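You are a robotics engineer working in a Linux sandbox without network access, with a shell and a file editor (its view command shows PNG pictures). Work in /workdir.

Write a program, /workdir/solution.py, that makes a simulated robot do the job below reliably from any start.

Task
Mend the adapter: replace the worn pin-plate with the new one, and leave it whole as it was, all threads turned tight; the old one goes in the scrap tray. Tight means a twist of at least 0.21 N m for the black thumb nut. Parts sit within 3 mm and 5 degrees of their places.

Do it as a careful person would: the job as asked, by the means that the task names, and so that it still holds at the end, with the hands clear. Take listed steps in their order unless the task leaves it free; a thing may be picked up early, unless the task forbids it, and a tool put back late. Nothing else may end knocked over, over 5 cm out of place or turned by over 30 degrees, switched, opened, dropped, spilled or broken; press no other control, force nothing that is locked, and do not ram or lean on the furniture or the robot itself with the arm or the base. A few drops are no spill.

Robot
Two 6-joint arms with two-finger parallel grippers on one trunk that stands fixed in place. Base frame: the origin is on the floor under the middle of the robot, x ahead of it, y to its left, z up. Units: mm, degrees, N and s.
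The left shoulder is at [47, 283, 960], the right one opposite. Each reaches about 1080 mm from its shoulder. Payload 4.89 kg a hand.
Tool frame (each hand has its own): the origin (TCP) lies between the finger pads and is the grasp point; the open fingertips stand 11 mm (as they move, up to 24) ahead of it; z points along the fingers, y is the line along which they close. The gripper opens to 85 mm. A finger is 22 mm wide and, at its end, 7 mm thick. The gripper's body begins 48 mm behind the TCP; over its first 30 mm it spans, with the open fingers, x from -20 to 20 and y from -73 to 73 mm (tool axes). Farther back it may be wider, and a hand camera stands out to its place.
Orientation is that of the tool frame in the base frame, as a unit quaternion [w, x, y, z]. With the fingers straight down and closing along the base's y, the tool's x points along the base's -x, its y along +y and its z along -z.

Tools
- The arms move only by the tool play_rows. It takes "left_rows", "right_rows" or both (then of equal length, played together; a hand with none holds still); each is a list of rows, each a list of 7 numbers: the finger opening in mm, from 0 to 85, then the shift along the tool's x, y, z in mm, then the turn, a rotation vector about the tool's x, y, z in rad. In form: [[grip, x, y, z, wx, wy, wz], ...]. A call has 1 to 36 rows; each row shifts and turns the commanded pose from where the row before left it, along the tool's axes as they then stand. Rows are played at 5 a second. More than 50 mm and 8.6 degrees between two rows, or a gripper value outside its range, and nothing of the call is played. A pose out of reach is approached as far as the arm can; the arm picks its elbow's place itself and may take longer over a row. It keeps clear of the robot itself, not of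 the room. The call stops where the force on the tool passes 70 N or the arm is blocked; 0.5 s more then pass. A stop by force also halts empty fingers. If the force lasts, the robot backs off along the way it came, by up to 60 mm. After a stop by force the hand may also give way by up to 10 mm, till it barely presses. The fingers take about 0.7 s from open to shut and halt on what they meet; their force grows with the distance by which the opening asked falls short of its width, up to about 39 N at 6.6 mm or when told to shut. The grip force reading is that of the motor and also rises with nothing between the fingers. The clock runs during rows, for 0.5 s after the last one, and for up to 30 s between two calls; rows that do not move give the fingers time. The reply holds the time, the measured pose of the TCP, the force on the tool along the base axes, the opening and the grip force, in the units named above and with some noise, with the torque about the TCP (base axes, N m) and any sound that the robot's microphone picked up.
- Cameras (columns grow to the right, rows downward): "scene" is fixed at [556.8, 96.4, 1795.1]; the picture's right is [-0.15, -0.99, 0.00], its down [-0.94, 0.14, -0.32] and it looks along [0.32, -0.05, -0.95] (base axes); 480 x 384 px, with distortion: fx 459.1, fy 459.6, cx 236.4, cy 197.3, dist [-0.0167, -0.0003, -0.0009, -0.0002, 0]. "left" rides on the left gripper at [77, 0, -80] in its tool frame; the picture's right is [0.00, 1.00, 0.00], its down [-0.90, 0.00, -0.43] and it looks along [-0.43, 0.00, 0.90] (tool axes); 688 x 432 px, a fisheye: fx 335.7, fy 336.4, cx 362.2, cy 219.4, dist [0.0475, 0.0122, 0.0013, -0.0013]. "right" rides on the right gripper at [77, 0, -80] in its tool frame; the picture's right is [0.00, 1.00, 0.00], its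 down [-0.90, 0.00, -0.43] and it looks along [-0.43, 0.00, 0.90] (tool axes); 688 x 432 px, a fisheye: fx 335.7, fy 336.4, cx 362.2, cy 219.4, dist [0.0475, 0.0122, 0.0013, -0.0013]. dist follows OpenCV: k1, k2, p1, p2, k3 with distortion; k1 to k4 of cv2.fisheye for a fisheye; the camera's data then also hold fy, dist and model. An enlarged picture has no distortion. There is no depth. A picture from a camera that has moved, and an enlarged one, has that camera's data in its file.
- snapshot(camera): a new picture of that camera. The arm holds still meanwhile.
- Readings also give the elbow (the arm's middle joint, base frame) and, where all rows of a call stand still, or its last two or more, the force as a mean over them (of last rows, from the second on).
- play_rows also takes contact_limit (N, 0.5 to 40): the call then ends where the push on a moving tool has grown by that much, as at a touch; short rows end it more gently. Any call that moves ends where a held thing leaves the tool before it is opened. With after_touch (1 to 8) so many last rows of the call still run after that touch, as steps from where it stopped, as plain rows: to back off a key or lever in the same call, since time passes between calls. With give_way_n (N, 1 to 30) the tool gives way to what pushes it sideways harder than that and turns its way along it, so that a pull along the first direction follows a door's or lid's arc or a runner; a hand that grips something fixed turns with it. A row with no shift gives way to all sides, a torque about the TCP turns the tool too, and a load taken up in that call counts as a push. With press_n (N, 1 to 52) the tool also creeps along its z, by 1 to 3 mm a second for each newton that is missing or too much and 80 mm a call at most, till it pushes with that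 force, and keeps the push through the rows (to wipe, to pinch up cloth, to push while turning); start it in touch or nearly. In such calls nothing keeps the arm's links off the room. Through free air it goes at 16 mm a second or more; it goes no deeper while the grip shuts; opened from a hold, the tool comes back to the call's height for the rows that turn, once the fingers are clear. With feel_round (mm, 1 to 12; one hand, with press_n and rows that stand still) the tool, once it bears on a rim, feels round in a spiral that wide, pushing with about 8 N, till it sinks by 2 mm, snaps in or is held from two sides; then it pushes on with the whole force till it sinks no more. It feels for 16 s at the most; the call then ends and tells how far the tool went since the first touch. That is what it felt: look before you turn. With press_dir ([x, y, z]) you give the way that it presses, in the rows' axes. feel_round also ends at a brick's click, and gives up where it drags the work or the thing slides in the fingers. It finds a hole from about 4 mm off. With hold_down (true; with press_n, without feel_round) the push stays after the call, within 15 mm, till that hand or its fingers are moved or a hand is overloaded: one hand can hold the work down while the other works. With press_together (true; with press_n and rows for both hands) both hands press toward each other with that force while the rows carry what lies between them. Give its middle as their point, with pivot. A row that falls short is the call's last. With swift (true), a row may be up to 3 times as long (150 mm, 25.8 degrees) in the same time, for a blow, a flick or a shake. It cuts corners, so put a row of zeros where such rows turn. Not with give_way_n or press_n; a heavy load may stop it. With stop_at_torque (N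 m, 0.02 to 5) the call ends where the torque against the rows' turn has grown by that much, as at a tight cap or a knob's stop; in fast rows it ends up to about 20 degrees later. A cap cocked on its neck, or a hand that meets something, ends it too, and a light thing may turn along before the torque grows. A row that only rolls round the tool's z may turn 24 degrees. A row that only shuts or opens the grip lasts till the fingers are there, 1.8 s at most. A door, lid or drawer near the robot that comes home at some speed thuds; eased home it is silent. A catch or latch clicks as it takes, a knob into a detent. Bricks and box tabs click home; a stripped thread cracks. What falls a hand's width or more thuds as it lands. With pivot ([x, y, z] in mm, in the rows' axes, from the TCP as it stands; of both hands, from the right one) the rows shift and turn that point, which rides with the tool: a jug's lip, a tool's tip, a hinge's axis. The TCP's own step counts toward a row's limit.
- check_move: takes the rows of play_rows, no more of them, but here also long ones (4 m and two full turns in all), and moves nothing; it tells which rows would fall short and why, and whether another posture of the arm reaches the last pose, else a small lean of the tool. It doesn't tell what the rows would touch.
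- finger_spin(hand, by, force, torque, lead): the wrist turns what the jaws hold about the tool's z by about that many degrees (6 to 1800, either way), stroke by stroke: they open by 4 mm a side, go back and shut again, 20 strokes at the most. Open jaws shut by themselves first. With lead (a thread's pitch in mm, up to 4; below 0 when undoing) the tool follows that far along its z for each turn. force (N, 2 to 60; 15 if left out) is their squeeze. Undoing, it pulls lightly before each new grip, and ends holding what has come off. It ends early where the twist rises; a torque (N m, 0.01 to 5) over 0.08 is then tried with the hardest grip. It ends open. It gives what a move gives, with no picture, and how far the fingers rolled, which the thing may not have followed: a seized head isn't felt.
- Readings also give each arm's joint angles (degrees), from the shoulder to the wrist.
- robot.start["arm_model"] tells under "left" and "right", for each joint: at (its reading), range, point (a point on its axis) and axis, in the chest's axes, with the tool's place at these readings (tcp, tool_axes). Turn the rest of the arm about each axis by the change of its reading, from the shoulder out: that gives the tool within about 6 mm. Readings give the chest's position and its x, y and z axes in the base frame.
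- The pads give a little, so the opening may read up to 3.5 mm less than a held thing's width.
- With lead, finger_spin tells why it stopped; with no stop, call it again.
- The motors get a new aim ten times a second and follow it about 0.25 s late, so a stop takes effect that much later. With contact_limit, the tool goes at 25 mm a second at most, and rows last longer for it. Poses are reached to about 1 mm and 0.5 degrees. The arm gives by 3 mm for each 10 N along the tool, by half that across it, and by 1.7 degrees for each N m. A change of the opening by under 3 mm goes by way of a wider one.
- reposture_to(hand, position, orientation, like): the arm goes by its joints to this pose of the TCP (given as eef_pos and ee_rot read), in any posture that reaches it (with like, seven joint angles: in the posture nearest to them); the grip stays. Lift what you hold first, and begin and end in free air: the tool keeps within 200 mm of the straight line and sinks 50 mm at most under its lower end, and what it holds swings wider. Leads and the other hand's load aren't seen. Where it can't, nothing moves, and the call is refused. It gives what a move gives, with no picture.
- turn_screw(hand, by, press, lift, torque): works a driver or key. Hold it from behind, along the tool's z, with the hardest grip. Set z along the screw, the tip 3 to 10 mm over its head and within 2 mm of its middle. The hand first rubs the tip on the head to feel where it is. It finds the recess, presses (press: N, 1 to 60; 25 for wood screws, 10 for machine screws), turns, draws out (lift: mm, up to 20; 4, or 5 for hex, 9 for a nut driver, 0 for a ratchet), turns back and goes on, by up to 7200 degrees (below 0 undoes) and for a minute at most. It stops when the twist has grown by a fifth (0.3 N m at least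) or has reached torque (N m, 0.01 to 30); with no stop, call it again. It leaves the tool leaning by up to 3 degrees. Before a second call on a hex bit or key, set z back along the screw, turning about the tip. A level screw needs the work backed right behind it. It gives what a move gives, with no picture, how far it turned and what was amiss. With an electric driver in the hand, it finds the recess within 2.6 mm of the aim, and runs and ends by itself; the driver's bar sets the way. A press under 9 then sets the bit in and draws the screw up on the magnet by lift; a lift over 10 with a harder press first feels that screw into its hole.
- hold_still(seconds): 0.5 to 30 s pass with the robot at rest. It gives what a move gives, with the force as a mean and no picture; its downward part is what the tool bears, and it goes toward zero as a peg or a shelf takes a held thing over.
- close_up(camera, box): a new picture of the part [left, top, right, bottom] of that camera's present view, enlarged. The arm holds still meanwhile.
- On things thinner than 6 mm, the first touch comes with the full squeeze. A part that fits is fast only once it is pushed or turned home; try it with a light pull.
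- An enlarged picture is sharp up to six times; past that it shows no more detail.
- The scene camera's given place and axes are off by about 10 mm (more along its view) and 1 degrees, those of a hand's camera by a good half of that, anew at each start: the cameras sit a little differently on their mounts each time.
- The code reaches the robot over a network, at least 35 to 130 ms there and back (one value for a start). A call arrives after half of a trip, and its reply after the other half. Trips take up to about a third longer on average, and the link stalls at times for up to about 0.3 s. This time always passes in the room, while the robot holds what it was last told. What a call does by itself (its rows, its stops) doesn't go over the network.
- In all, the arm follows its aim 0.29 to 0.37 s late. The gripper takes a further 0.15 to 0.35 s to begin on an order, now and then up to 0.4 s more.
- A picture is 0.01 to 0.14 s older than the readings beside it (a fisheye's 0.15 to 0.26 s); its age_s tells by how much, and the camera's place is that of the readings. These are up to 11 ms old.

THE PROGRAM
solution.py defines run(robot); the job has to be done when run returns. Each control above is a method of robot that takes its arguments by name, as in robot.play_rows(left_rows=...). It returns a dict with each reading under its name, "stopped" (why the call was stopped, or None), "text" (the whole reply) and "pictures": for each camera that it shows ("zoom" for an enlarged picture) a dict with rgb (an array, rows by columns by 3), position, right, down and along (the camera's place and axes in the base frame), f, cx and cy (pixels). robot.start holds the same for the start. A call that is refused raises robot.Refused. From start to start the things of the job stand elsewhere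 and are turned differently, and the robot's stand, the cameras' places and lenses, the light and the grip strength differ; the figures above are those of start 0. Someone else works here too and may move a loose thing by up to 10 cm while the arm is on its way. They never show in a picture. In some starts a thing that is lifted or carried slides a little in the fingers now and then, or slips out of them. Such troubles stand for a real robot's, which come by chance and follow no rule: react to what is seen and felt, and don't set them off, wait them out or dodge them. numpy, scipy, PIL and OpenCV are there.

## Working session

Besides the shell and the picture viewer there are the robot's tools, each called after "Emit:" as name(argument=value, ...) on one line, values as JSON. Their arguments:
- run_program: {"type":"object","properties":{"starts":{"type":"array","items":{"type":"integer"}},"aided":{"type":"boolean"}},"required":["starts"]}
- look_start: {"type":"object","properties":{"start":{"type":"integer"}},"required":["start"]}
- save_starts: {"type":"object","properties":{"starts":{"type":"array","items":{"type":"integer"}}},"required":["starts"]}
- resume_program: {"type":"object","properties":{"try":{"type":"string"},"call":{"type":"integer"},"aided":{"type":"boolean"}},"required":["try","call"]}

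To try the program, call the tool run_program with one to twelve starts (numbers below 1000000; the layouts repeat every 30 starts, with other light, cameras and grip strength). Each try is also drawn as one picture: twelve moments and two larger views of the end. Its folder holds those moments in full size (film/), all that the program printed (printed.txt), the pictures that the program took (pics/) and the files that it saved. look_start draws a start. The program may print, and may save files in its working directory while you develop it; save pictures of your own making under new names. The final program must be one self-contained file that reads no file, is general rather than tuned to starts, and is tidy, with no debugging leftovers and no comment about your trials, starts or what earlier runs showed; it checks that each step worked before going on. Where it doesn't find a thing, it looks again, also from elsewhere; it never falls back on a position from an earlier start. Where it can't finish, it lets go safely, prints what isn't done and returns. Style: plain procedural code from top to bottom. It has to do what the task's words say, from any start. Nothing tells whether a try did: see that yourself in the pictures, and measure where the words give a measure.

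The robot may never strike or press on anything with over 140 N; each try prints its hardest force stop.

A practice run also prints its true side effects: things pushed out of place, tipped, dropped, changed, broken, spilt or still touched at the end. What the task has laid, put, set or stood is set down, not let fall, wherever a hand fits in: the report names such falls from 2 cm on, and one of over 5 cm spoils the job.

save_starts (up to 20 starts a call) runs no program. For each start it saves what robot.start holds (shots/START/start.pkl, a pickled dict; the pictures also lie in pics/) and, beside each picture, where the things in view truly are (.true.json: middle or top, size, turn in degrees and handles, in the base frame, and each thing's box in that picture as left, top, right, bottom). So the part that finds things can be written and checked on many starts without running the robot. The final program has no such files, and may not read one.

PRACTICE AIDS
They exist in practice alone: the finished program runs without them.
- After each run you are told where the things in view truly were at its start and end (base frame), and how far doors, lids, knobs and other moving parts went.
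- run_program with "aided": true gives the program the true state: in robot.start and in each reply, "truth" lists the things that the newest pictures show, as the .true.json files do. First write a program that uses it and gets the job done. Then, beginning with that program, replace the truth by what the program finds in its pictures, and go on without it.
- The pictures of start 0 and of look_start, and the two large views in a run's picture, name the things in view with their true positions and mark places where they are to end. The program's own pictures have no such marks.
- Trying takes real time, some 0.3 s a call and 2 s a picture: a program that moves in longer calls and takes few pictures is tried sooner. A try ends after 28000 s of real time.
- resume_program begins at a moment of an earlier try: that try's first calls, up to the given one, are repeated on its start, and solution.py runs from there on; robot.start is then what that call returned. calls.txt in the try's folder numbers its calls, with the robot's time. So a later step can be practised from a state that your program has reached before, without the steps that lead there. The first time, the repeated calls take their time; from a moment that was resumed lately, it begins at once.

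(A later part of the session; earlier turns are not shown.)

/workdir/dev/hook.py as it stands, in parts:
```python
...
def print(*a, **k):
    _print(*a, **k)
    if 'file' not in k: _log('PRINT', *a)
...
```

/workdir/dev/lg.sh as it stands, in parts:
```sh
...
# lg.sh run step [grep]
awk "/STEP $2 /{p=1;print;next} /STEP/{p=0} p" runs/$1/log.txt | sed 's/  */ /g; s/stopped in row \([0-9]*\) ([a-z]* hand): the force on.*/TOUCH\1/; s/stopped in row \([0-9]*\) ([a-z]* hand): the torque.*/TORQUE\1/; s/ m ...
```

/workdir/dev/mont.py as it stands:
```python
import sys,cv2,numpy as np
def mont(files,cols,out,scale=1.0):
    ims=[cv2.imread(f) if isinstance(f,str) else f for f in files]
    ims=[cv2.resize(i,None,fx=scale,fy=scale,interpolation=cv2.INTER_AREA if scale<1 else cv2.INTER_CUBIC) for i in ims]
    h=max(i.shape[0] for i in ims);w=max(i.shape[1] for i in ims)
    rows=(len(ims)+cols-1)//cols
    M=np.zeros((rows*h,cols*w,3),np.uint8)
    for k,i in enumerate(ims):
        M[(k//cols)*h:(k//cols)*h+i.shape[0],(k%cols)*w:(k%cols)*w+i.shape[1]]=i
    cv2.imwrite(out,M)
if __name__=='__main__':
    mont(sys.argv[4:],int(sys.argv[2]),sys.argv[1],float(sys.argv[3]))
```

Emit:
run_program(starts=[8,19,24,26,27,28,29,10,14,17], aided=true)

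```text
start 8: the program ran to its end; ended at 912 s after 429 calls; force stops 0; side effects: none; picture: runs/018_start8/film.png
truly, at the start (base frame, mm): pin-plate middle [795.0, 421.0, 751.0], turned 105.0 degrees; white guide plate middle [835.0, 105.0, 811.0], turned -90.0 degrees; green reference board middle [835.0, 105.0, 819.0], turned -90.0 degrees; red hold-down bridge middle [835.0, 105.0, 828.0], turned -90.0 degrees; black thumb nut middle [835.0, 161.0, 852.0], turned -90.0 degrees; black thumb nut middle [835.0, 49.0, 852.0], turned -90.0 degrees; worn pin-plate middle [835.0, 105.0, 801.0], turned -90.0 degrees; scrap tray top [845.0, -205.0, 744.0], turned -90.0 degrees; scrap tray middle [845.0, -205.0, 757.0], turned -90.0 degrees; adapter base middle [833.0, 105.0, 798.0], turned -90.0 degrees
truly, at the end (base frame, mm): pin-plate middle [835.0, 105.0, 801.0], turned -90.0 degrees; white guide plate middle [710.0, 402.0, 757.0], turned -86.0 degrees; green reference board middle [710.0, 404.0, 765.0], turned -86.0 degrees; red hold-down bridge middle [657.0, 130.0, 756.0], turned -90.0 degrees; black thumb nut middle [705.0, 255.0, 748.0], turned 105.0 degrees; black thumb nut middle [721.0, 334.0, 749.0], turned -153.0 degrees; worn pin-plate middle [685.0, -61.0, 751.0], turned -90.0 degrees; scrap tray top [845.0, -205.0, 744.0], turned -90.0 degrees
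Trying again: the first nut has slipped out of the fingers.
Trying again: the worn pin-plate has slipped out of the fingers.
Trying again: the guide plate has slipped out of the fingers.
Trying again: the fingers cannot get at the board.
Trying again: the fingers cannot get at the board.
Trying again: the fingers cannot get at the board.
Trying again: the fingers cannot get at the board.
Trying again: the fingers cannot get at the board.
Trying again: the fingers cannot get at the board.
Trying again: the fingers cannot get at the board.
Trying again: the fingers cannot get at the board.
Trying again: the fingers cannot get at the board.
Trying again: the fingers cannot get at the board.
Trying again: the fingers cannot get at the board.
Trying again: the fingers cannot get at the board.
Trying again: the fingers cannot get at the board.
Stopped: the guide plate could not be put in place. Not done: fit the guide plate; fit the board; fit the bridge; fit the second nut; fit the first nut; check the adapter; put the worn pin-plate in the scrap tray

start 19: the program ran to its end; ended at 897 s after 392 calls; force stops 0; side effects: ad worn was dropped, not set down; picture: runs/018_start19/film.png
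truly, at the start (base frame, mm): pin-plate middle [847.0, 318.0, 751.0], turned -8.0 degrees; white guide plate middle [885.0, 155.0, 811.0], turned -90.0 degrees; green reference board middle [885.0, 155.0, 819.0], turned -90.0 degrees; red hold-down bridge middle [885.0, 155.0, 828.0], turned -90.0 degrees; black thumb nut middle [885.0, 211.0, 852.0], turned -90.0 degrees; black thumb nut middle [885.0, 99.0, 852.0], turned -90.0 degrees; worn pin-plate middle [885.0, 155.0, 801.0], turned -90.0 degrees; scrap tray top [895.0, -155.0, 744.0], turned -90.0 degrees; white weighing cup middle [410.0, 760.0, 930.0], turned 0.0 degrees
truly, at the end (base frame, mm): pin-plate middle [847.0, 318.0, 751.0], turned -8.0 degrees; white guide plate middle [814.0, 474.0, 749.0], turned -90.0 degrees; green reference board middle [814.0, 474.0, 757.0], turned -90.0 degrees; red hold-down bridge middle [724.0, 441.0, 756.0], turned -90.0 degrees; black thumb nut middle [709.0, 304.0, 748.0], turned -163.0 degrees; black thumb nut middle [755.0, 237.0, 748.0], turned -155.0 degrees; worn pin-plate middle [778.0, 151.0, 751.0], turned -95.0 degrees; scrap tray top [895.0, -155.0, 744.0], turned -90.0 degrees
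Trying again: the worn pin-plate has slipped out of the fingers.
Trying again: the fingers cannot get at the worn pin-plate.
Trying again: the fingers cannot get at the worn pin-plate.
Trying again: the fingers cannot get at the worn pin-plate.
Trying again: the fingers cannot get at the worn pin-plate.
Trying again: the fingers cannot get at the worn pin-plate.
Trying again: the fingers cannot get at the worn pin-plate.
Trying again: the fingers cannot get at the worn pin-plate.
Trying again: the fingers cannot get at the worn pin-plate.
Trying again: the fingers cannot get at the worn pin-plate.
Trying again: the fingers cannot get at the worn pin-plate.
Trying again: the fingers cannot get at the worn pin-plate.
Trying again: the fingers cannot get at the worn pin-plate.
Trying again: the fingers cannot get at the worn pin-plate.
Stopped: the worn pin-plate could not be put in place. Not done: take off the worn pin-plate; fit the new pin-plate; fit the guide plate; fit the board; fit the bridge; fit the second nut; fit the first nut; check the adapter; put the worn pin-plate in the scrap tray

start 24: the program ran to its end; ended at 1181 s after 582 calls; force stops 0; side effects: none; picture: runs/018_start24/film.png
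truly, at the start (base frame, mm): pin-plate middle [802.0, 416.0, 751.0], turned -160.0 degrees; white guide plate middle [885.0, 105.0, 811.0], turned -90.0 degrees; green reference board middle [885.0, 105.0, 819.0], turned -90.0 degrees; red hold-down bridge middle [885.0, 105.0, 828.0], turned -90.0 degrees; black thumb nut middle [885.0, 161.0, 852.0], turned -90.0 degrees; black thumb nut middle [885.0, 49.0, 852.0], turned -90.0 degrees; worn pin-plate middle [885.0, 105.0, 801.0], turned -90.0 degrees; scrap tray top [895.0, -205.0, 744.0], turned -90.0 degrees
truly, at the end (base frame, mm): pin-plate middle [884.0, 105.0, 801.0], turned -90.0 degrees; white guide plate middle [884.0, 105.0, 811.0], turned -91.0 degrees; green reference board middle [884.0, 104.0, 819.0], turned -90.0 degrees; red hold-down bridge middle [884.0, 104.0, 828.0], turned -90.0 degrees; black thumb nut middle [885.0, 160.0, 852.0], turned -45.0 degrees; black thumb nut middle [884.0, 48.0, 852.0], turned 94.0 degrees; worn pin-plate middle [895.0, -205.0, 755.0], turned -90.0 degrees; scrap tray top [895.0, -205.0, 744.0], turned -90.0 degrees; white weighing cup middle [410.0, 710.0, 930.0], turned 0.0 degrees
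Trying again: the guide plate has slipped out of the fingers.
Trying again: the guide plate has slipped out of the fingers.
Trying again: the bridge has slipped out of the fingers.
Trying again: the second nut has slipped out of the fingers.
The second nut takes 0.38 N m.
The first nut takes 0.36 N m.
The adapter is mended and tight, and the worn pin-plate is in the scrap tray.

start 26: the program ran to its end; ended at 807 s after 386 calls; force stops 0; side effects: none; picture: runs/018_start26/film.png
truly, at the start (base frame, mm): pin-plate middle [853.0, 435.0, 751.0], turned -12.0 degrees; white guide plate middle [885.0, 105.0, 811.0], turned -90.0 degrees; green reference board middle [885.0, 105.0, 819.0], turned -90.0 degrees; red hold-down bridge middle [885.0, 105.0, 828.0], turned -90.0 degrees; black thumb nut middle [885.0, 161.0, 852.0], turned -90.0 degrees; black thumb nut middle [885.0, 49.0, 852.0], turned -90.0 degrees; worn pin-plate middle [885.0, 105.0, 801.0], turned -90.0 degrees; scrap tray top [895.0, -205.0, 744.0], turned -90.0 degrees
truly, at the end (base frame, mm): pin-plate middle [853.0, 435.0, 751.0], turned -12.0 degrees; white guide plate middle [768.0, 25.0, 746.0], turned -92.0 degrees; green reference board middle [710.0, 17.0, 749.0], turned -122.0 degrees; red hold-down bridge middle [707.0, 132.0, 756.0], turned -90.0 degrees; black thumb nut middle [756.0, 255.0, 748.0], turned -159.0 degrees; black thumb nut middle [774.0, 333.0, 748.0], turned -152.0 degrees; worn pin-plate middle [885.0, 105.0, 801.0], turned -90.0 degrees; scrap tray top [895.0, -205.0, 744.0], turned -90.0 degrees
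Trying again: the guide plate has slipped out of the fingers.
Stopped: the board is nowhere to be seen. Not done: take off the guide plate; take off the worn pin-plate; fit the new pin-plate; fit the guide plate; fit the board; fit the bridge; fit the second nut; fit the first nut; check the adapter; put the worn pin-plate in the scrap tray

start 27: the program ran to its end; ended at 325 s after 146 calls; force stops 0; side effects: ad nut1 on the floor; picture: runs/018_start27/film.png
truly, at the start (base frame, mm): pin-plate middle [884.0, 381.0, 751.0], turned -177.0 degrees; white guide plate middle [835.0, 205.0, 811.0], turned -90.0 degrees; green reference board middle [835.0, 205.0, 819.0], turned -90.0 degrees; red hold-down bridge middle [835.0, 205.0, 828.0], turned -90.0 degrees; black thumb nut middle [835.0, 261.0, 852.0], turned -90.0 degrees; black thumb nut middle [835.0, 149.0, 852.0], turned -90.0 degrees; worn pin-plate middle [835.0, 205.0, 801.0], turned -90.0 degrees; scrap tray top [845.0, -105.0, 744.0], turned -90.0 degrees; white weighing cup middle [360.0, 810.0, 930.0], turned 0.0 degrees; scrap tray middle [845.0, -105.0, 757.0], turned -90.0 degrees
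truly, at the end (base frame, mm): pin-plate middle [884.0, 381.0, 751.0], turned -177.0 degrees; white guide plate middle [835.0, 205.0, 811.0], turned -90.0 degrees; green reference board middle [836.0, 205.0, 819.0], turned -90.0 degrees; red hold-down bridge middle [835.0, 205.0, 828.0], turned -90.0 degrees; black thumb nut middle [704.0, 356.0, 748.0], turned -168.0 degrees; black thumb nut middle [193.0, 483.0, 15.0], turned -84.0 degrees; worn pin-plate middle [835.0, 205.0, 801.0], turned -90.0 degrees; scrap tray top [845.0, -105.0, 744.0], turned -90.0 degrees; adapter base middle [833.0, 205.0, 798.0], turned -90.0 degrees
Trying again: the second nut has slipped out of the fingers.
Stopped: the second nut is nowhere to be seen. Not done: take off the second nut; take off the bridge; take off the guide plate; take off the worn pin-plate; fit the new pin-plate; fit the guide plate; fit the board; fit the bridge; fit the second nut; fit the first nut; check the adapter; put the worn pin-plate in the scrap tray

start 28: the program ran to its end; ended at 723 s after 343 calls; force stops 0; side effects: ad nut1 on the floor; picture: runs/018_start28/film.png
truly, at the start (base frame, mm): pin-plate middle [894.0, 365.0, 751.0], turned 45.0 degrees; white guide plate middle [885.0, 105.0, 811.0], turned -90.0 degrees; green reference board middle [885.0, 105.0, 819.0], turned -90.0 degrees; red hold-down bridge middle [885.0, 105.0, 828.0], turned -90.0 degrees; black thumb nut middle [885.0, 161.0, 852.0], turned -90.0 degrees; black thumb nut middle [885.0, 49.0, 852.0], turned -90.0 degrees; worn pin-plate middle [885.0, 105.0, 801.0], turned -90.0 degrees; scrap tray top [895.0, -205.0, 744.0], turned -90.0 degrees; white weighing cup middle [410.0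, 710.0, 930.0], turned 0.0 degrees; scrap tray middle [895.0, -205.0, 757.0], turned -90.0 degrees
truly, at the end (base frame, mm): pin-plate middle [885.0, 104.0, 801.0], turned -90.0 degrees; white guide plate middle [885.0, 105.0, 811.0], turned -90.0 degrees; green reference board middle [885.0, 105.0, 819.0], turned -91.0 degrees; red hold-down bridge middle [885.0, 104.0, 828.0], turned -90.0 degrees; black thumb nut middle [756.0, 254.0, 748.0], turned -160.0 degrees; black thumb nut middle [283.0, 84.0, 8.0], turned -36.0 degrees; worn pin-plate middle [737.0, -60.0, 751.0], turned -90.0 degrees; scrap tray top [895.0, -205.0, 744.0], turned -90.0 degrees
Trying again: the second nut has slipped out of the fingers.
Trying again: the guide plate has slipped out of the fingers.
Trying again: the second nut has slipped out of the fingers.
Trying again: the fingers cannot get at the second nut.
Stopped: the second nut is nowhere to be seen. Not done: fit the second nut; fit the first nut; check the adapter; put the worn pin-plate in the scrap tray

start 29: the program ran to its end; ended at 1017 s after 517 calls; force stops 0; side effects: ad nut0 on the floor; picture: runs/018_start29/film.png
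truly, at the start (base frame, mm): pin-plate middle [750.0, 322.0, 751.0], turned 163.0 degrees; white guide plate middle [835.0, 105.0, 811.0], turned -90.0 degrees; green reference board middle [835.0, 105.0, 819.0], turned -90.0 degrees; red hold-down bridge middle [835.0, 105.0, 828.0], turned -90.0 degrees; black thumb nut middle [835.0, 161.0, 852.0], turned -90.0 degrees; black thumb nut middle [835.0, 49.0, 852.0], turned -90.0 degrees; worn pin-plate middle [835.0, 105.0, 801.0], turned -90.0 degrees; scrap tray top [845.0, -205.0, 744.0], turned -90.0 degrees; adapter base middle [833.0, 105.0, 798.0], turned -90.0 degrees
truly, at the end (base frame, mm): pin-plate middle [835.0, 105.0, 801.0], turned -90.0 degrees; white guide plate middle [835.0, 105.0, 811.0], turned -90.0 degrees; green reference board middle [836.0, 105.0, 819.0], turned -90.0 degrees; red hold-down bridge middle [835.0, 104.0, 828.0], turned 90.0 degrees; black thumb nut middle [-1172.0, 1234.0, 15.0], turned 151.0 degrees; black thumb nut middle [835.0, 49.0, 852.0], turned -42.0 degrees; worn pin-plate middle [667.0, -169.0, 751.0], turned -90.0 degrees; scrap tray top [845.0, -205.0, 744.0], turned -90.0 degrees; white weighing cup middle [360.0, 710.0, 930.0], turned 0.0 degrees
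Trying again: the guide plate has slipped out of the fingers.
Trying again: the worn pin-plate has slipped out of the fingers.
Trying again: the bridge has slipped out of the fingers.
Trying again: the bridge has slipped out of the fingers.
Trying again: the second nut has slipped out of the fingers.
The second nut takes 0.35 N m.
Trying again: the first nut has slipped out of the fingers.
Stopped: the first nut is nowhere to be seen. Not done: fit the first nut; check the adapter; put the worn pin-plate in the scrap tray

start 10: the program ran to its end; ended at 417 s after 195 calls; force stops 0; side effects: none; picture: runs/018_start10/film.png
truly, at the start (base frame, mm): pin-plate middle [733.0, 504.0, 751.0], turned 99.0 degrees; white guide plate middle [835.0, 205.0, 811.0], turned -90.0 degrees; green reference board middle [835.0, 205.0, 819.0], turned -90.0 degrees; red hold-down bridge middle [835.0, 205.0, 828.0], turned -90.0 degrees; black thumb nut middle [835.0, 261.0, 852.0], turned -90.0 degrees; black thumb nut middle [835.0, 149.0, 852.0], turned -90.0 degrees; worn pin-plate middle [835.0, 205.0, 801.0], turned -90.0 degrees; scrap tray top [845.0, -105.0, 744.0], turned -90.0 degrees; scrap tray middle [845.0, -105.0, 757.0], turned -90.0 degrees
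truly, at the end (base frame, mm): pin-plate middle [733.0, 504.0, 751.0], turned 99.0 degrees; white guide plate middle [730.0, 209.0, 759.0], turned -79.0 degrees; green reference board middle [735.0, 209.0, 754.0], turned -79.0 degrees; red hold-down bridge middle [832.0, 413.0, 756.0], turned -90.0 degrees; black thumb nut middle [704.0, 355.0, 748.0], turned -168.0 degrees; black thumb nut middle [650.0, 298.0, 748.0], turned 144.0 degrees; worn pin-plate middle [835.0, 205.0, 801.0], turned -90.0 degrees; scrap tray top [845.0, -105.0, 744.0], turned -90.0 degrees; adapter base middle [833.0, 205.0, 798.0], turned -90.0 degrees
Trying again: the guide plate has slipped out of the fingers.
Stopped: the board is nowhere to be seen. Not done: take off the guide plate; take off the worn pin-plate; fit the new pin-plate; fit the guide plate; fit the board; fit the bridge; fit the second nut; fit the first nut; check the adapter; put the worn pin-plate in the scrap tray

start 14: the program ran to its end; ended at 1136 s after 538 calls; force stops 0; side effects: none; picture: runs/018_start14/film.png
truly, at the start (base frame, mm): pin-plate middle [862.0, 519.0, 751.0], turned 94.0 degrees; white guide plate middle [835.0, 205.0, 811.0], turned -90.0 degrees; green reference board middle [835.0, 205.0, 819.0], turned -90.0 degrees; red hold-down bridge middle [835.0, 205.0, 828.0], turned -90.0 degrees; black thumb nut middle [835.0, 261.0, 852.0], turned -90.0 degrees; black thumb nut middle [835.0, 149.0, 852.0], turned -90.0 degrees; worn pin-plate middle [835.0, 205.0, 801.0], turned -90.0 degrees; scrap tray top [845.0, -105.0, 744.0], turned -90.0 degrees; white weighing cup middle [360.0, 810.0, 930.0], turned 0.0 degrees
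truly, at the end (base frame, mm): pin-plate middle [835.0, 205.0, 801.0], turned -90.0 degrees; white guide plate middle [835.0, 205.0, 811.0], turned -91.0 degrees; green reference board middle [835.0, 205.0, 819.0], turned -90.0 degrees; red hold-down bridge middle [835.0, 206.0, 828.0], turned 90.0 degrees; black thumb nut middle [835.0, 261.0, 852.0], turned 73.0 degrees; black thumb nut middle [835.0, 149.0, 852.0], turned -49.0 degrees; worn pin-plate middle [844.0, -105.0, 755.0], turned -91.0 degrees; scrap tray top [845.0, -105.0, 744.0], turned -90.0 degrees; adapter base middle [833.0, 205.0, 798.0], turned -90.0 degrees
Trying again: the first nut has slipped out of the fingers.
Trying again: the bridge has slipped out of the fingers.
Trying again: the guide plate has slipped out of the fingers.
The second nut takes 0.34 N m.
The first nut takes 0.40 N m.
The adapter is mended and tight, and the worn pin-plate is in the scrap tray.

start 17: the program ran to its end; ended at 324 s after 148 calls; force stops 0; side effects: ad nut1 on the floor; picture: runs/018_start17/film.png
truly, at the start (base frame, mm): pin-plate middle [803.0, 296.0, 751.0], turned -167.0 degrees; white guide plate middle [835.0, 155.0, 811.0], turned -90.0 degrees; green reference board middle [835.0, 155.0, 819.0], turned -90.0 degrees; red hold-down bridge middle [835.0, 155.0, 828.0], turned -90.0 degrees; black thumb nut middle [835.0, 211.0, 852.0], turned -90.0 degrees; black thumb nut middle [835.0, 99.0, 852.0], turned -90.0 degrees; worn pin-plate middle [835.0, 155.0, 801.0], turned -90.0 degrees; scrap tray top [845.0, -155.0, 744.0], turned -90.0 degrees
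truly, at the end (base frame, mm): pin-plate middle [803.0, 296.0, 751.0], turned -167.0 degrees; white guide plate middle [835.0, 155.0, 811.0], turned -90.0 degrees; green reference board middle [835.0, 155.0, 819.0], turned -90.0 degrees; red hold-down bridge middle [835.0, 155.0, 828.0], turned -90.0 degrees; black thumb nut middle [668.0, 318.0, 748.0], turned -163.0 degrees; black thumb nut middle [1186.0, 2931.0, 8.0], turned -60.0 degrees; worn pin-plate middle [835.0, 155.0, 801.0], turned -90.0 degrees; scrap tray top [845.0, -155.0, 744.0], turned -90.0 degrees
Trying again: the second nut has slipped out of the fingers.
Stopped: the second nut is nowhere to be seen. Not done: take off the second nut; take off the bridge; take off the guide plate; take off the worn pin-plate; fit the new pin-plate; fit the guide plate; fit the board; fit the bridge; fit the second nut; fit the first nut; check the adapter; put the worn pin-plate in the scrap tray
```

```bash
cd /workdir; cat > dev/real.py <<'E'
import glob,re,sys
for f in sorted(glob.glob(sys.argv[1] if len(sys.argv)>1 else 'runs/0*/log.txt')):
    L=open(f).read().split('\n'); lastdrop=-99
    for i,l in enumerate(L):
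        if 'STEP' in l: step=l.split()[3]
        if 'DROP row' in l: lastdrop=i
        if 'slipped out' in l and i-lastdrop>6:
            print(f[5:-8],'step',step,l.split('PRINT')[1])
            j=max(k for k in range(i) if 'close_on' in L[k])
            for m in L[j:i]: 
                if 'FIT' not in m: print('     ',re.sub(' +',' ',m).replace(',','')[:210])
E
python dev/real.py
```

```text
011_start16 step 4  Trying again: the bridge has slipped out of the fingers.
       168 336.7 set_grip close_on l 3 [884.6 105.0 854.7] [90.1 0.3 0.2] q -77.7 F [-0.8 -0.2 0.4] Mz 0.01 w 24.1
       169 339.0 move lower l 12 [885.1 105.0 888.7] [90.1 0.3 0.2] q -77.7 F [-0.7 0.0 -0.9] Mz -0.03 w 0.0 stopped in row 10 (left hand): the held thing left the tool; the commanded pose is now the measured one
011_start18 step 9  Trying again: the bridge has slipped out of the fingers.
       295 516.8 set_grip close_on l 3 [833.5 315.0 782.1] [90.5 -0.2 -0. ] q -91.7 F [0.4 0.7 0.6] Mz 0.01 w 24.0
       296 518.8 travel hover l 18 [842.1 276.0 876.9] [90.5 -0.1 -0.1] q -88.8 F [0.7 -0.1 -0.2] Mz 0.02 w 0.0 stopped in row 8 (left hand): the held thing left the tool; the commanded pose is now the measured one
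012_start20 step 5  Trying again: the guide plate has slipped out of the fingers.
       158 342.0 set_grip close_on l 3 [884.9 105.1 824.7] [90.5 0. -0.2] q -77.3 F [0.5 -0.5 -0.6] Mz -0.01 w 53.8
       159 345.1 move lower l 14 [884.7 105.1 875.4] [90.5 0. -0.3] q -77.3 F [0.2 -0.2 -0.7] Mz 0.01 w 0.0 stopped in row 13 (left hand): the held thing left the tool; the commanded pose is now the measured one
       160 347.3 set_grip follow l 3 [884.7 105.2 876.0] [90.5 0. -0.3] q -77.3 F [-0.2 0.0 1.4] Mz 0.01 w 65.5
012_start5 step 12  Trying again: the first nut has slipped out of the fingers.
       380 717.2 set_grip close_on l 3 [695.5 245.0 767.2] [180.2 -0.1 0.3] q 3.8 F [-0.5 -0.6 0.3] Mz 0.0 w 29.3
       381 721.1 travel hover l 16 [834.0 159.3 891.9] [180.2 -0.1 0.3] q 9.3 F [0.7 0.4 -0.8] Mz 0.0 w 29.3
       383 723.9 roll fit l 9 [833.1 160.5 892.2] [337.6 0. 0.2] q 166.7 F [1.3 -0.6 -0.1] Mz 0.0 w 29.3
       385 725.4 move align l 3 [836.6 160.6 884.6] [338. -0.3 -0.2] q 167.0 F [-0.9 0.4 -0.5] Mz 0.01 w 29.3
       386 726.6 move align l 3 [834.5 161.8 884.5] [337.5 0.1 -0.6] q 166.6 F [0.3 -0.2 -0.1] Mz -0.02 w 29.3
       387 727.9 move align l 3 [836.2 160.7 885.1] [337.5 0.1 -0.5] q 166.6 F [0.4 -0.2 0.8] Mz 0.0 w 29.3
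       388 729.2 move align l 3 [836.3 160.8 885.0] [337.6 -0.3 -0.2] q 166.5 F [0.1 -0.3 -0.2] Mz -0.01 w 29.3
       389 730.5 move align l 3 [835.0 161.5 884.7] [337.5 0.1 -0.5] q 166.6 F [0.6 -0.1 -0.6] Mz 0.01 w 29.3
       390 731.8 move align l 3 [835.9 160.9 884.4] [338. -0.3 -0.2] q 167.0 F [-0.3 0.4 -0.1] Mz -0.01 w 29.3
       391 734.0 move lower l 14 [835.5 161.2 878.8] [338. -0.4 -0. ] q 167.0 F [-0.4 -0.1 0.0] Mz 0.03 w 29.3 stopped in row 8 (left hand): the force on the tool changed by as much as was asked; the commanded pose n
       392 737.8 roll screw_down l 16 [835.4 161.0 877.6] [ 3.7 -0.1 -0.3] q -167.3 F [-2.3 -2.4 3.6] Mz 0.02 w 29.3
       393 739.1 move on_thread l 3 [835.4 161.0 877.6] [ 3.8 0.1 -0.3] q -167.1 F [-0.3 -2.8 -0.6] Mz -0.01 w 29.3
       393 739.1 PRINT Trying again: the first nut has not caught its thread.
       394 741.1 travel hover l 7 [834.6 161.9 883.2] [3.9 0.3 0.1] q -167.0 F [-2.0 -2.8 -22.5] Mz 0.02 w 29.3
       396 745.3 roll fit l 16 [836.5 161.9 888.0] [337.9 0.5 -0.6] q 167.0 F [-0.1 0.3 -19.4] Mz 0.01 w 29.3
       397 745.3 PRINT The first nut has not gone on; it is gripped anew.
       398 751.9 travel park l 36 [728.3 227.6 898.5] [149.7 -0.1 -0.2] q -25.3 F [0.3 -0.4 0.2] Mz 0.03 w 0.0 stopped in row 28 (left hand): the held thing left the tool; the commanded pose is now the measured one
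       399 753.8 set_grip follow l 3 [727.5 226.8 898.2] [149.7 -0.1 -0.2] q -25.2 F [-0.5 0.4 -0.4] Mz 0.0 w 39.7
012_start5 step 12  Trying again: the first nut has slipped out of the fingers.
       434 811.7 set_grip close_on l 3 [789.0 134.1 871.6] [160.7 0.2 0.3] q -7.7 F [-0.5 -1.4 -0.3] Mz -0.09 w 29.5
       435 814.2 travel hover l 9 [832.6 159.3 888.4] [161. 0. 0.1] q -9.8 F [5.2 -9.0 -8.8] Mz 0.2 w 30.0
       437 816.6 travel find l 7 [833.1 160.5 889.7] [160.8 0.3 -0.2] q -10.0 F [7.5 -7.6 -7.4] Mz 0.1 w 30.0
       439 820.6 travel hover l 13 [915.2 129.6 898.6] [160.5 0.5 0.3] q -9.0 F [0.7 -0.1 -0.8] Mz -0.02 w 0.0 stopped in row 7 (left hand): the held thing left the tool; the commanded pose is now the measured one
       440 822.5 set_grip follow l 3 [915.1 128.8 898.1] [160.5 0.5 0.3] q -9.0 F [1.2 0.1 -0.6] Mz 0.03 w 39.8
015_start12 step 5  Trying again: the board has slipped out of the fingers.
       503 1072.1 set_grip close_on l 3 [766.1 422.8 792.8] [89.9 -9.2 3.6] q -104.5 F [0.2 -0.4 0.7] Mz -0.04 w 22.2
       504 1073.9 move lower l 5 [766.0 421.7 800.4] [89.9 -9.3 3.5] q -104.4 F [-0.6 1.9 0.6] Mz 0.01 w 22.2
       505 1079.6 travel park l 24 [669.1 5.0 813.4] [89.8 0.1 0.4] q -66.4 F [0.4 -0.2 0.2] Mz -0.02 w 22.2
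       508 1086.2 travel park l 25 [874.8 452.9 810.5] [89.9 0.3 0.5] q -101.8 F [0.3 0.2 0.7] Mz -0.04 w 22.2
       511 1090.5 travel park l 14 [909.1 272.4 813.9] [89.8 -0.5 0.2] q -89.3 F [0.2 0.3 -0.4] Mz 0.02 w 22.2
       514 1095.8 travel park l 19 [651.6 177.5 813.6] [90.3 -0. 0.6] q -79.4 F [0.0 0.5 -0.9] Mz -0.02 w 22.2
       517 1099.2 travel park l 9 [649.4 258.8 812.5] [90.2 -0.2 0.3] q -87.4 F [0.8 -0.4 -1.2] Mz -0.02 w 22.2
       519 1099.2 PRINT Trying again: there is no room on the bench for the board.
       519 1099.2 PRINT Trying again: the board could not be put in place.
       520 1104.1 travel park l 17 [742.7 571.8 811.6] [90.2 -0.2 0.3] q -113.5 F [-1.1 -1.0 0.0] Mz 0.0 w 22.2
       523 1107.5 travel park l 10 [846.3 558.4 812.6] [89.6 -0.2 0.6] q -110.1 F [-0.9 0.3 -0.7] Mz 0.0 w 22.2
       526 1111.3 travel park l 11 [725.1 596.2 813.4] [89.9 -0.2 0.3] q -116.1 F [-0.4 -0.4 -0.3] Mz -0.01 w 22.2
       529 1119.4 travel park l 33 [732.4 -127.4 812.6] [89.9 -0.2 0.3] q -59.9 F [-0.2 -0.3 0.2] Mz -0.03 w 22.2
       532 1125.5 travel park l 23 [777.4 253.8 813.2] [90. -0.2 0.3] q -87.6 F [0.7 -0.3 0.2] Mz 0.01 w 0.1 heard: thud stopped in row 23 (left hand): the held thing left the tool; the commanded pose is now the meas
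       533 1127.5 set_grip follow l 3 [777.4 253.9 813.2] [90. -0.2 0.3] q -87.6 F [0.1 0.1 0.4] Mz 0.0 w 32.8
015_start15 step 4  Trying again: the bridge has slipped out of the fingers.
       181 401.2 set_grip close_on l 3 [835.2 104.3 857.3] [89.7 0.1 -0.1] q -77.4 F [-0.5 -0.1 -0.2] Mz -0.01 w 24.0
       182 404.1 move lower l 14 [835.0 104.5 893.1] [89.7 0.1 -0.1] q -77.3 F [0.3 0.0 0.7] Mz -0.01 w 0.0 stopped in row 12 (left hand): the held thing left the tool; the commanded pose is now the measured one
       183 406.1 set_grip follow l 3 [834.9 104.4 893.1] [89.7 0.1 -0.1] q -77.3 F [-0.4 0.4 -0.7] Mz 0.0 w 34.8
015_start7 step 12  Trying again: the first nut has slipped out of the fingers.
       427 843.3 set_grip close_on l 3 [719.8 203.6 765.9] [169.4 1.6 9.1] q -3.3 F [-0.3 -0.2 1.0] Mz 0.01 w 29.7
       428 845.0 move lower l 5 [721.2 204.0 771.6] [169.4 1.6 9.1] q -3.4 F [-0.6 -0.3 0.7] Mz 0.0 w 29.7
       429 851.3 travel park l 26 [700.6 288.0 811.8] [ 89.8 -15. 0.4] q -96.2 F [-0.9 -0.2 0.1] Mz 0.04 w 29.7
       432 855.8 travel park l 12 [717.4 318.2 815.4] [89.9 -8.4 0.3] q -96.1 F [-0.4 0.0 0.6] Mz 0.0 w 29.7
       435 858.9 move set_down l 6 [714.9 303.7 816.2] [89.9 15.8 -0. ] q -85.7 F [0.2 -0.1 -0.8] Mz 0.02 w 26.8
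       436 860.0 move lower l 12 [713.9 304.0 812.1] [89.9 15.8 -0. ] q -85.8 F [-0.3 0.4 1.3] Mz -0.01 w 0.3 stopped in row 3 (left hand): the held thing left the tool; the commanded pose is now the measured one
       437 861.9 set_grip follow l 3 [714.0 304.0 812.0] [89.9 15.8 -0. ] q -85.8 F [1.0 0.2 0.2] Mz 0.0 w 40.1
016_start12 step 5  Trying again: the guide plate has slipped out of the fingers.
       159 354.0 set_grip close_on l 3 [834.9 104.2 825.4] [90.2 -0.3 -0.3] q -77.0 F [0.2 -0.2 0.7] Mz -0.03 w 54.1
       160 356.4 move lower l 17 [834.6 103.9 850.1] [90.2 -0.3 -0.3] q -77.0 F [-0.6 0.1 0.0] Mz 0.01 w 0.0 stopped in row 9 (left hand): the held thing left the tool; the commanded pose is now the measured one
       161 358.6 set_grip follow l 3 [834.5 103.9 850.1] [90.2 -0.3 -0.3] q -77.0 F [0.8 0.7 -0.5] Mz 0.02 w 65.9
016_start21 step 4  Trying again: the bridge has slipped out of the fingers.
       146 319.8 set_grip close_on l 3 [885.3 104.5 857.3] [89.4 -0. -0. ] q -78.5 F [-0.7 0.1 0.6] Mz -0.01 w 23.8
       147 322.2 move lower l 14 [885.5 104.4 883.8] [89.2 -0. -0. ] q -78.5 F [1.1 0.7 -0.4] Mz -0.01 w 0.2 stopped in row 9 (left hand): the held thing left the tool; the commanded pose is now the measured one
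       148 324.1 set_grip follow l 3 [885.4 104.4 883.9] [89.2 -0. -0. ] q -78.5 F [0.0 -0.2 0.7] Mz 0.0 w 34.7
018_start24 step 5  Trying again: the guide plate has slipped out of the fingers.
       155 326.4 set_grip close_on l 3 [884.9 105.2 825.6] [90.3 -0.2 -0. ] q -77.6 F [0.8 0.7 0.1] Mz -0.01 w 54.0
       156 328.7 move lower l 17 [884.0 105.5 849.5] [90.3 -0.3 -0.2] q -77.6 F [-0.2 0.4 0.3] Mz 0.01 w 0.0 stopped in row 9 (left hand): the held thing left the tool; the commanded pose is now the measured one
       157 330.7 set_grip follow l 3 [883.9 105.4 849.6] [90.3 -0.3 -0.2] q -77.6 F [-0.6 0.4 0.8] Mz 0.0 w 64.6
018_start29 step 5  Trying again: the guide plate has slipped out of the fingers.
       157 329.2 set_grip close_on l 3 [834.9 104.7 825.7] [89.7 0.1 -0.1] q -77.4 F [0.6 -0.2 0.9] Mz -0.01 w 54.1
       158 331.7 move lower l 17 [835.8 104.3 856.8] [89.7 0.1 -0.2] q -77.4 F [0.5 0.5 -0.7] Mz -0.01 w 0.0 stopped in row 11 (left hand): the held thing left the tool; the commanded pose is now the measured one
       159 333.8 set_grip follow l 3 [835.7 104.2 856.9] [89.7 0.1 -0.2] q -77.4 F [0.5 -0.2 0.4] Mz 0.03 w 65.5
018_start29 step 10  Trying again: the bridge has slipped out of the fingers.
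       328 658.8 set_grip close_on l 3 [891.2 316.8 785.2] [90.9 -0.3 -0.2] q -91.4 F [-0.7 -0.6 0.9] Mz -0.04 w 24.1
       329 660.5 move lower l 5 [891.2 316.9 793.8] [90.9 -0.3 -0.2] q -91.4 F [-0.2 -0.1 -1.0] Mz 0.0 w 24.1
       330 662.8 travel hover l 18 [876.4 263.9 907.8] [90.4 -0.3 -0.5] q -88.2 F [0.0 0.7 -0.8] Mz 0.01 w 0.0 stopped in row 9 (left hand): the held thing left the tool; the commanded pose is now the measured one
       331 664.7 set_grip follow l 3 [876.3 264.9 907.9] [90.4 -0.3 -0.6] q -88.2 F [-0.3 1.2 0.2] Mz -0.01 w 34.7
018_start29 step 11  Trying again: the second nut has slipped out of the fingers.
       375 747.2 set_grip close_on l 3 [684.8 166.3 767.9] [179.9 0.1 -0.1] q 10.6 F [0.4 -0.3 0.2] Mz -0.05 w 29.9
       376 748.8 move lower l 5 [685.1 165.1 775.5] [179.9 0.1 -0.1] q 10.7 F [0.3 -0.1 -0.8] Mz 0.0 w 29.9
       377 751.2 travel hover l 17 [727.2 129.8 890.7] [179.9 0.1 -0.1] q 12.8 F [0.1 -0.6 0.6] Mz -0.03 w 0.0 stopped in row 9 (left hand): the held thing left the tool; the commanded pose is now the measured one
       378 753.0 set_grip follow l 3 [726.9 131.4 891.4] [179.9 0.1 -0.1] q 12.7 F [0.5 -0.1 -0.4] Mz 0.0 w 40.2
```

```bash
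cd /workdir; for s in 8 19 26 10 28; do echo == $s; grep -E "EXAMINE|DROP |drag" runs/018_start$s/log.txt | sed 's/  */ /g; s/,//g' | cut -c1-190 | head -16; done
```

```text
== 8
 65 147.2 DROP row 15 of 36
 80 170.8 EXAMINE 006 first nut [767.9 208.76] True [766.12 249.21 755.51] yaw -166 tilt 90 e 0.76 ([767.0 250.0 755.0] 14.0 90) ([835.0 49.0 852.0] -90.0 0) 7s
 207 455.9 DROP row 11 of 15
 221 478.1 EXAMINE 022 worn pin-plate [684.79 -60.86] True [683.91 -61.24 746.7 ] yaw 90 tilt 0 e 0.80 ([685.0 -61.0 751.0] -90.0 0) 10s
 249 551.9 DROP row 5 of 22
 263 572.1 EXAMINE 029 guide plate [733.74 335.79] True [705.71 402.45 758.07] yaw 91 tilt 14 e 0.66 ([706.0 403.0 757.0] -89.0 7) 9s
 275 595.8 EXAMINE 030 board [733.76 335.8 ] True [706.18 403.43 761.3 ] yaw -90 tilt 170 e 0.73 ([706.0 404.0 765.0] -89.0 7) 9s
 287 619.5 EXAMINE 031 board [706.26 403.54] True [705.83 402.64 759.18] yaw 91 tilt 7 e 0.75 ([706.0 404.0 765.0] -89.0 7) 12s
 288 633.4 travel drag_free l 12 [709.5 403.1 820.9] [179.7 0. 0.1] q -10.8 F [0.1 -0.4 1.2] Mz -0.01 w 0.0
 290 640.0 move drag_free l 10 [722.9 403.4 796.2] [179.7 0. 0.2] q -10.6 F [-0.8 -0.1 5.2] Mz 0.0 w 0.0
 291 641.8 move drag_free l 5 [722.6 403.7 819.3] [179.7 0. 0.1] q -10.6 F [0.0 0.6 0.2] Mz -0.01 w 0.0
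 303 657.0 EXAMINE 032 board [705.83 402.54] True [709.59 402.65 759.44] yaw 94 tilt 7 e 0.78 ([710.0 404.0 765.0] -86.0 7) 7s
 315 678.9 EXAMINE 033 board [709.6 402.55] True [709.68 402.27 759.38] yaw 94 tilt 7 e 0.76 ([710.0 404.0 765.0] -86.0 7) 6s
 327 700.7 EXAMINE 034 board [709.69 402.17] True [709.91 402.43 759.19] yaw 94 tilt 7 e 0.77 ([710.0 404.0 765.0] -86.0 7) 6s
 328 711.7 travel drag_free l 12 [713.4 404.1 822.3] [180. 0. -0.] q -10.4 F [0.5 0.3 -0.9] Mz -0.02 w 0.0
 330 718.3 move drag_free l 10 [701.4 411.6 795.0] [180. 0. -0.2] q -11.3 F [0.5 -0.7 5.3] Mz -0.01 w 0.0
== 19
 180 386.8 DROP row 2 of 15
 194 406.7 EXAMINE 018 worn pin-plate [830.35 98.77] True [777.46 151.29 746.7 ] yaw 84 tilt 0 e 0.80 ([778.0 152.0 751.0] -95.0 0) 14s
 195 424.7 travel drag_free l 14 [777.0 150.2 801.6] [180.2 0.1 -0.3] q 10.8 F [0.6 -0.4 0.2] Mz -0.02 w 0.0
 197 430.2 move drag_free l 9 [763.7 150.5 785.4] [180.2 0.2 -0.5] q 11.0 F [1.9 0.9 3.3] Mz 0.01 w 0.0
 198 431.9 move drag_free l 5 [763.6 150.1 808.8] [180.2 0.1 -0.3] q 11.0 F [-0.5 1.0 -0.2] Mz 0.02 w 0.0
 210 445.9 EXAMINE 019 worn pin-plate [777.46 151.29] True [777.41 151.16 746.63] yaw 85 tilt 0 e 0.81 ([778.0 152.0 751.0] -95.0 0) 9s
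 211 463.1 travel drag_free l 14 [777.2 149.5 802.4] [179.8 0.1 -0.2] q 10.4 F [0.8 0.4 -0.1] Mz -0.02 w 0.3
 213 468.6 move drag_free l 10 [764.2 151.1 785.3] [179.8 0.1 -0.3] q 10.5 F [1.4 0.7 2.3] Mz 0.03 w 0.3
 214 470.4 move drag_free l 5 [764.2 152.6 809.0] [179.8 0.1 -0.2] q 10.4 F [-0.6 -0.5 -1.3] Mz -0.01 w 0.3
 226 484.6 EXAMINE 020 worn pin-plate [777.41 151.16] True [777.41 151.31 746.45] yaw 84 tilt 0 e 0.76 ([778.0 151.0 751.0] -95.0 0) 9s
 227 502.1 travel drag_free l 14 [777.8 151.7 802.4] [180.1 0.1 -0.2] q 10.5 F [-0.5 0.8 -0.5] Mz 0.03 w 0.0
 229 507.8 move drag_free l 10 [764.2 152.3 785.6] [180.1 0.1 -0.3] q 10.7 F [0.8 -0.3 4.7] Mz 0.0 w 0.0
 230 509.5 move drag_free l 5 [763.8 153.1 808.3] [180.1 0.1 -0.2] q 10.6 F [-0.8 0.1 0.4] Mz -0.01 w 0.0
 242 523.7 EXAMINE 021 worn pin-plate [777.41 151.31] True [777.4 151.28 746.34] yaw 84 tilt 0 e 0.82 ([778.0 151.0 751.0] -95.0 0) 9s
 243 541.4 travel drag_free l 14 [778.5 150.3 802.3] [179.5 0.2 -0.1] q 10.1 F [-0.4 0.1 0.1] Mz -0.01 w 0.1
 245 546.8 move drag_free l 9 [764.6 151.5 785.7] [179.5 0.2 -0.2] q 10.3 F [0.9 -0.1 1.9] Mz 0.0 w 0.1
== 26
 158 353.2 DROP row 5 of 15
 172 373.8 EXAMINE 015 guide plate [792.87 -10.34] True [768.35 25.13 751.21] yaw 88 tilt 11 e 0.85 ([768.0 25.0 746.0] -92.0 169) 9s
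 184 397.1 EXAMINE 016 board [792.86 -10.35] False ([710.0 17.0 749.0] -122.0 169) 12s
 198 428.6 EXAMINE 017 board [710. 5.] False ([710.0 17.0 749.0] -122.0 169) 10s
 210 451.5 EXAMINE 018 board [690. -20.] False ([710.0 17.0 749.0] -122.0 169) 8s
 222 475.0 EXAMINE 019 board [720. 35.] False ([710.0 17.0 749.0] -122.0 169) 8s
 234 497.8 EXAMINE 020 board [722.5 -25. ] False ([710.0 17.0 749.0] -122.0 169) 9s
 248 526.6 EXAMINE 021 board [712.5 15. ] False ([710.0 17.0 749.0] -122.0 169) 9s
 260 549.6 EXAMINE 022 board [692.5 -10. ] False ([710.0 17.0 749.0] -122.0 169) 10s
 272 573.3 EXAMINE 023 board [722.5 45. ] False ([710.0 17.0 749.0] -122.0 169) 9s
 284 596.7 EXAMINE 024 board [725. -15.] False ([710.0 17.0 749.0] -122.0 169) 14s
 298 630.6 EXAMINE 025 board [707.5 -5. ] False ([710.0 17.0 749.0] -122.0 169) 8s
 310 652.1 EXAMINE 026 board [697.5 -35. ] False ([710.0 17.0 749.0] -122.0 169) 7s
 322 673.8 EXAMINE 027 board [730. 17.5] False ([710.0 17.0 749.0] -122.0 169) 7s
 334 694.0 EXAMINE 028 board [675. -12.5] False ([710.0 17.0 749.0] -122.0 169) 6s
 348 722.7 EXAMINE 029 board [712.5 7.5] False ([710.0 17.0 749.0] -122.0 169) 8s
== 10
 159 339.8 DROP row 2 of 14
 173 358.5 EXAMINE 015 guide plate [768.7 172.05] True [726.12 208. 762.99] yaw 100 tilt 43 e 0.73 ([730.0 209.0 759.0] -79.0 137) 9s
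 185 381.1 EXAMINE 016 board [768.67 172.05] False ([735.0 209.0 754.0] -79.0 137) 10s
== 28
 123 279.4 DROP row 32 of 36
 138 307.9 EXAMINE 009 second nut [737.56 332.08] True [737.41 328.34 747.79] yaw 95 tilt 0 e 0.82 ([756.0 254.0 748.0] -160.0 0) ([738.0 329.0 748.0] -150.0 0) 7s
 225 486.4 DROP row 14 of 22
 239 509.2 EXAMINE 025 guide plate [879.68 131.25] True [863.69 205.62 786.41] yaw 73 tilt 35 e 0.88 ([864.0 208.0 790.0] -107.0 35) 8s
 251 533.1 EXAMINE 026 board [879.64 131.24] True [864. 209.04 790.87] yaw 71 tilt 35 e 0.75 ([864.0 213.0 796.0] -108.0 35) 8s
 309 655.3 DROP row 10 of 20
 323 675.4 EXAMINE 038 second nut [846.49 119.13] True [890.97 85.64 813.33] yaw 103 tilt 123 e 0.76 ([756.0 254.0 748.0] -160.0 0) ([283.0 84.0 8.0] -36.0 0) 6s
 333 692.8 EXAMINE 039 second nut [897.58 86.86] False ([756.0 254.0 748.0] -160.0 0) ([283.0 84.0 8.0] -36.0 0) 4s
```

```bash
cd /workdir; grep -A22 "EXAMINE 025" runs/016_start22/log.txt | sed 's/  */ /g; s/,//g' | cut -c1-200; grep "^ *216 " runs/016_start22/log.txt; python dev/mont.py dev/m1.png 3 0.7 runs/016_start22/f022.jpg runs/016_start22/f024.jpg runs/016_start22/f026.jpg;  ls runs/016_start22/film; grep -A3 "^216\b" runs/016_start22/calls.txt | cut -c1-300
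```

```text
 249 523.2 EXAMINE 025 new pin-plate [910.74 235.65] True [911.03 235.39 746.32] yaw 177 tilt 0 e 0.77 ([912.0 236.0 751.0] -3.0 0) 7s
 251 536.6 travel hover l 16 [972.8 232.5 789.8] [177.2 -0.5 -15.2] q 0.5 F [0.0 -0.3 0.9] Mz 0.02 w 61.3
 252 536.6 FIT 026 adopt new pin-plate 0.94 2 [911.01 235.56 740.32 0. -0. 177.27] d [ 0.03 -0.17 0. -0. -0. 0.12] ([912.0 236.0 751.0] -3.0 0)
 253 538.2 move align l 3 [973.1 232.7 784.8] [177.2 -0.7 -14.8] q 0.5 F [-0.7 -0.5 0.2] Mz -0.02 w 61.3
 254 540.7 move reach_round l 9 [970.7 232.3 766.7] [177.2 -0.8 -14.9] q 0.7 F [-1.0 0.8 0.4] Mz 0.01 w 61.3 stopped in row 9 (left hand): the force on the tool changed by as much as was asked; the co
 255 542.1 move align l 3 [972.5 232.8 767.3] [177.5 -0.7 -15. ] q 0.8 F [-3.0 -0.5 3.8] Mz 0.12 w 61.5
 256 544.5 set_grip close_on l 3 [972.5 233.1 768.0] [177.5 -0.3 -15.3] q 0.8 F [-1.7 -0.3 6.4] Mz 0.03 w 50.2
 257 546.3 move lower l 5 [972.9 232.1 773.0] [177.5 -0.7 -15.3] q 0.8 F [-0.2 -0.3 -2.7] Mz -0.02 w 50.2
 258 552.6 travel park l 27 [847.6 330.9 808.4] [ 90. -15.4 -0. ] q -98.3 F [0.2 1.1 -1.5] Mz 0.02 w 50.2
 259 552.6 FIT 027 measure_held new pin-plate 0.94 1 [847.54 391.98 780.26 -0.14 0.39 90.05] d [-0.38 -0.33 -0.3 0.06 -0.02 0.28] ([848.0 392.0 791.0] -90.0 0)
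 261 554.3 move set_down l 3 [847.1 331.8 808.4] [ 89.3 -15.5 -0.3] q -98.9 F [0.6 -0.3 -1.5] Mz -0.01 w 50.2
 262 557.1 move lower l 10 [847.1 332.2 776.6] [ 89.3 -15.5 -0.3] q -99.0 F [-0.7 -0.1 -1.7] Mz 0.01 w 50.2
 263 560.3 move lower l 23 [847.9 333.0 768.2] [ 89.3 -15.3 -0.2] q -99.0 F [-0.8 -0.7 0.3] Mz -0.01 w 50.2 stopped in row 13 (left hand): the force on the tool changed by as much as was asked; the co
 264 562.0 set_grip release l 3 [847.9 333.0 768.2] [ 89.3 -15.4 -0.2] q -99.0 F [-0.4 0.7 0.0] Mz 0.0 w 61.6
 265 563.8 move release l 5 [847.6 333.1 793.1] [ 89.3 -15.4 -0.2] q -99.0 F [-0.1 -0.4 -0.2] Mz 0.01 w 61.6
 267 567.4 travel hover l 13 [846.9 391.5 787.9] [89.8 0.1 -0.2] q -97.8 F [-1.3 -0.5 0.5] Mz -0.01 w 61.6
 268 567.4 FIT 028 adopt new pin-plate 0.97 2 [848.42 394.15 739.82 0. 0. 89.37] d [ 1.66 -0.91 0. 0. 0. -0.4 ] ([849.0 394.0 751.0] -91.0 0)
 269 568.9 move align l 3 [849.0 394.8 782.7] [89.4 -0.1 0.2] q -98.5 F [-0.7 0.5 0.7] Mz 0.0 w 61.6
 270 571.5 move reach_round l 9 [848.2 394.4 763.0] [89.4 0.1 -0.2] q -98.5 F [-0.4 0.1 -0.1] Mz 0.02 w 61.6
 271 573.3 set_grip close_on l 3 [848.3 394.4 763.2] [89.4 0.1 -0.2] q -98.5 F [-0.4 0.4 0.7] Mz 0.05 w 50.2
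 272 575.0 move lower l 5 [848.4 394.3 771.1] [89.4 0.1 -0.2] q -98.5 F [-0.5 0.1 -1.3] Mz -0.01 w 50.2
 273 579.6 travel hover l 19 [885.5 105.5 886.9] [90.3 0.1 -0.1] q -77.5 F [-0.7 -0.3 -1.0] Mz -0.01 w 50.2
 274 579.6 FIT 029 adopt base 0.97 1 [884.91 105.62 739.82 0. 0. 90.18] d [ 0.04 0.34 0. 0. 0. -0.12] ([883.0 105.0 798.0] -90.0 0)
 216  469.2    move reach_round l 9 [971.6, 233.0, 767.9] [177.6  -0.7 -14.9] q 0.9 F [-0.6, 0.3, 0.0] Mz 0.03 w 61.4 stopped in row 9 (left hand): the force on the tool changed by as much as was asked; the commanded pose now lies on the row's line, as far along as the tool got
00_0s.png
01_36s.png
02_75s.png
03_116s.png
04_165s.png
05_235s.png
06_370s.png
07_523s.png
08_686s.png
09_803s.png
10_943s.png
11_1070s.png
216 469.2 s play_rows
217 470.5 s play_rows
218 472.3 s play_rows
219 472.4 s check_move
```

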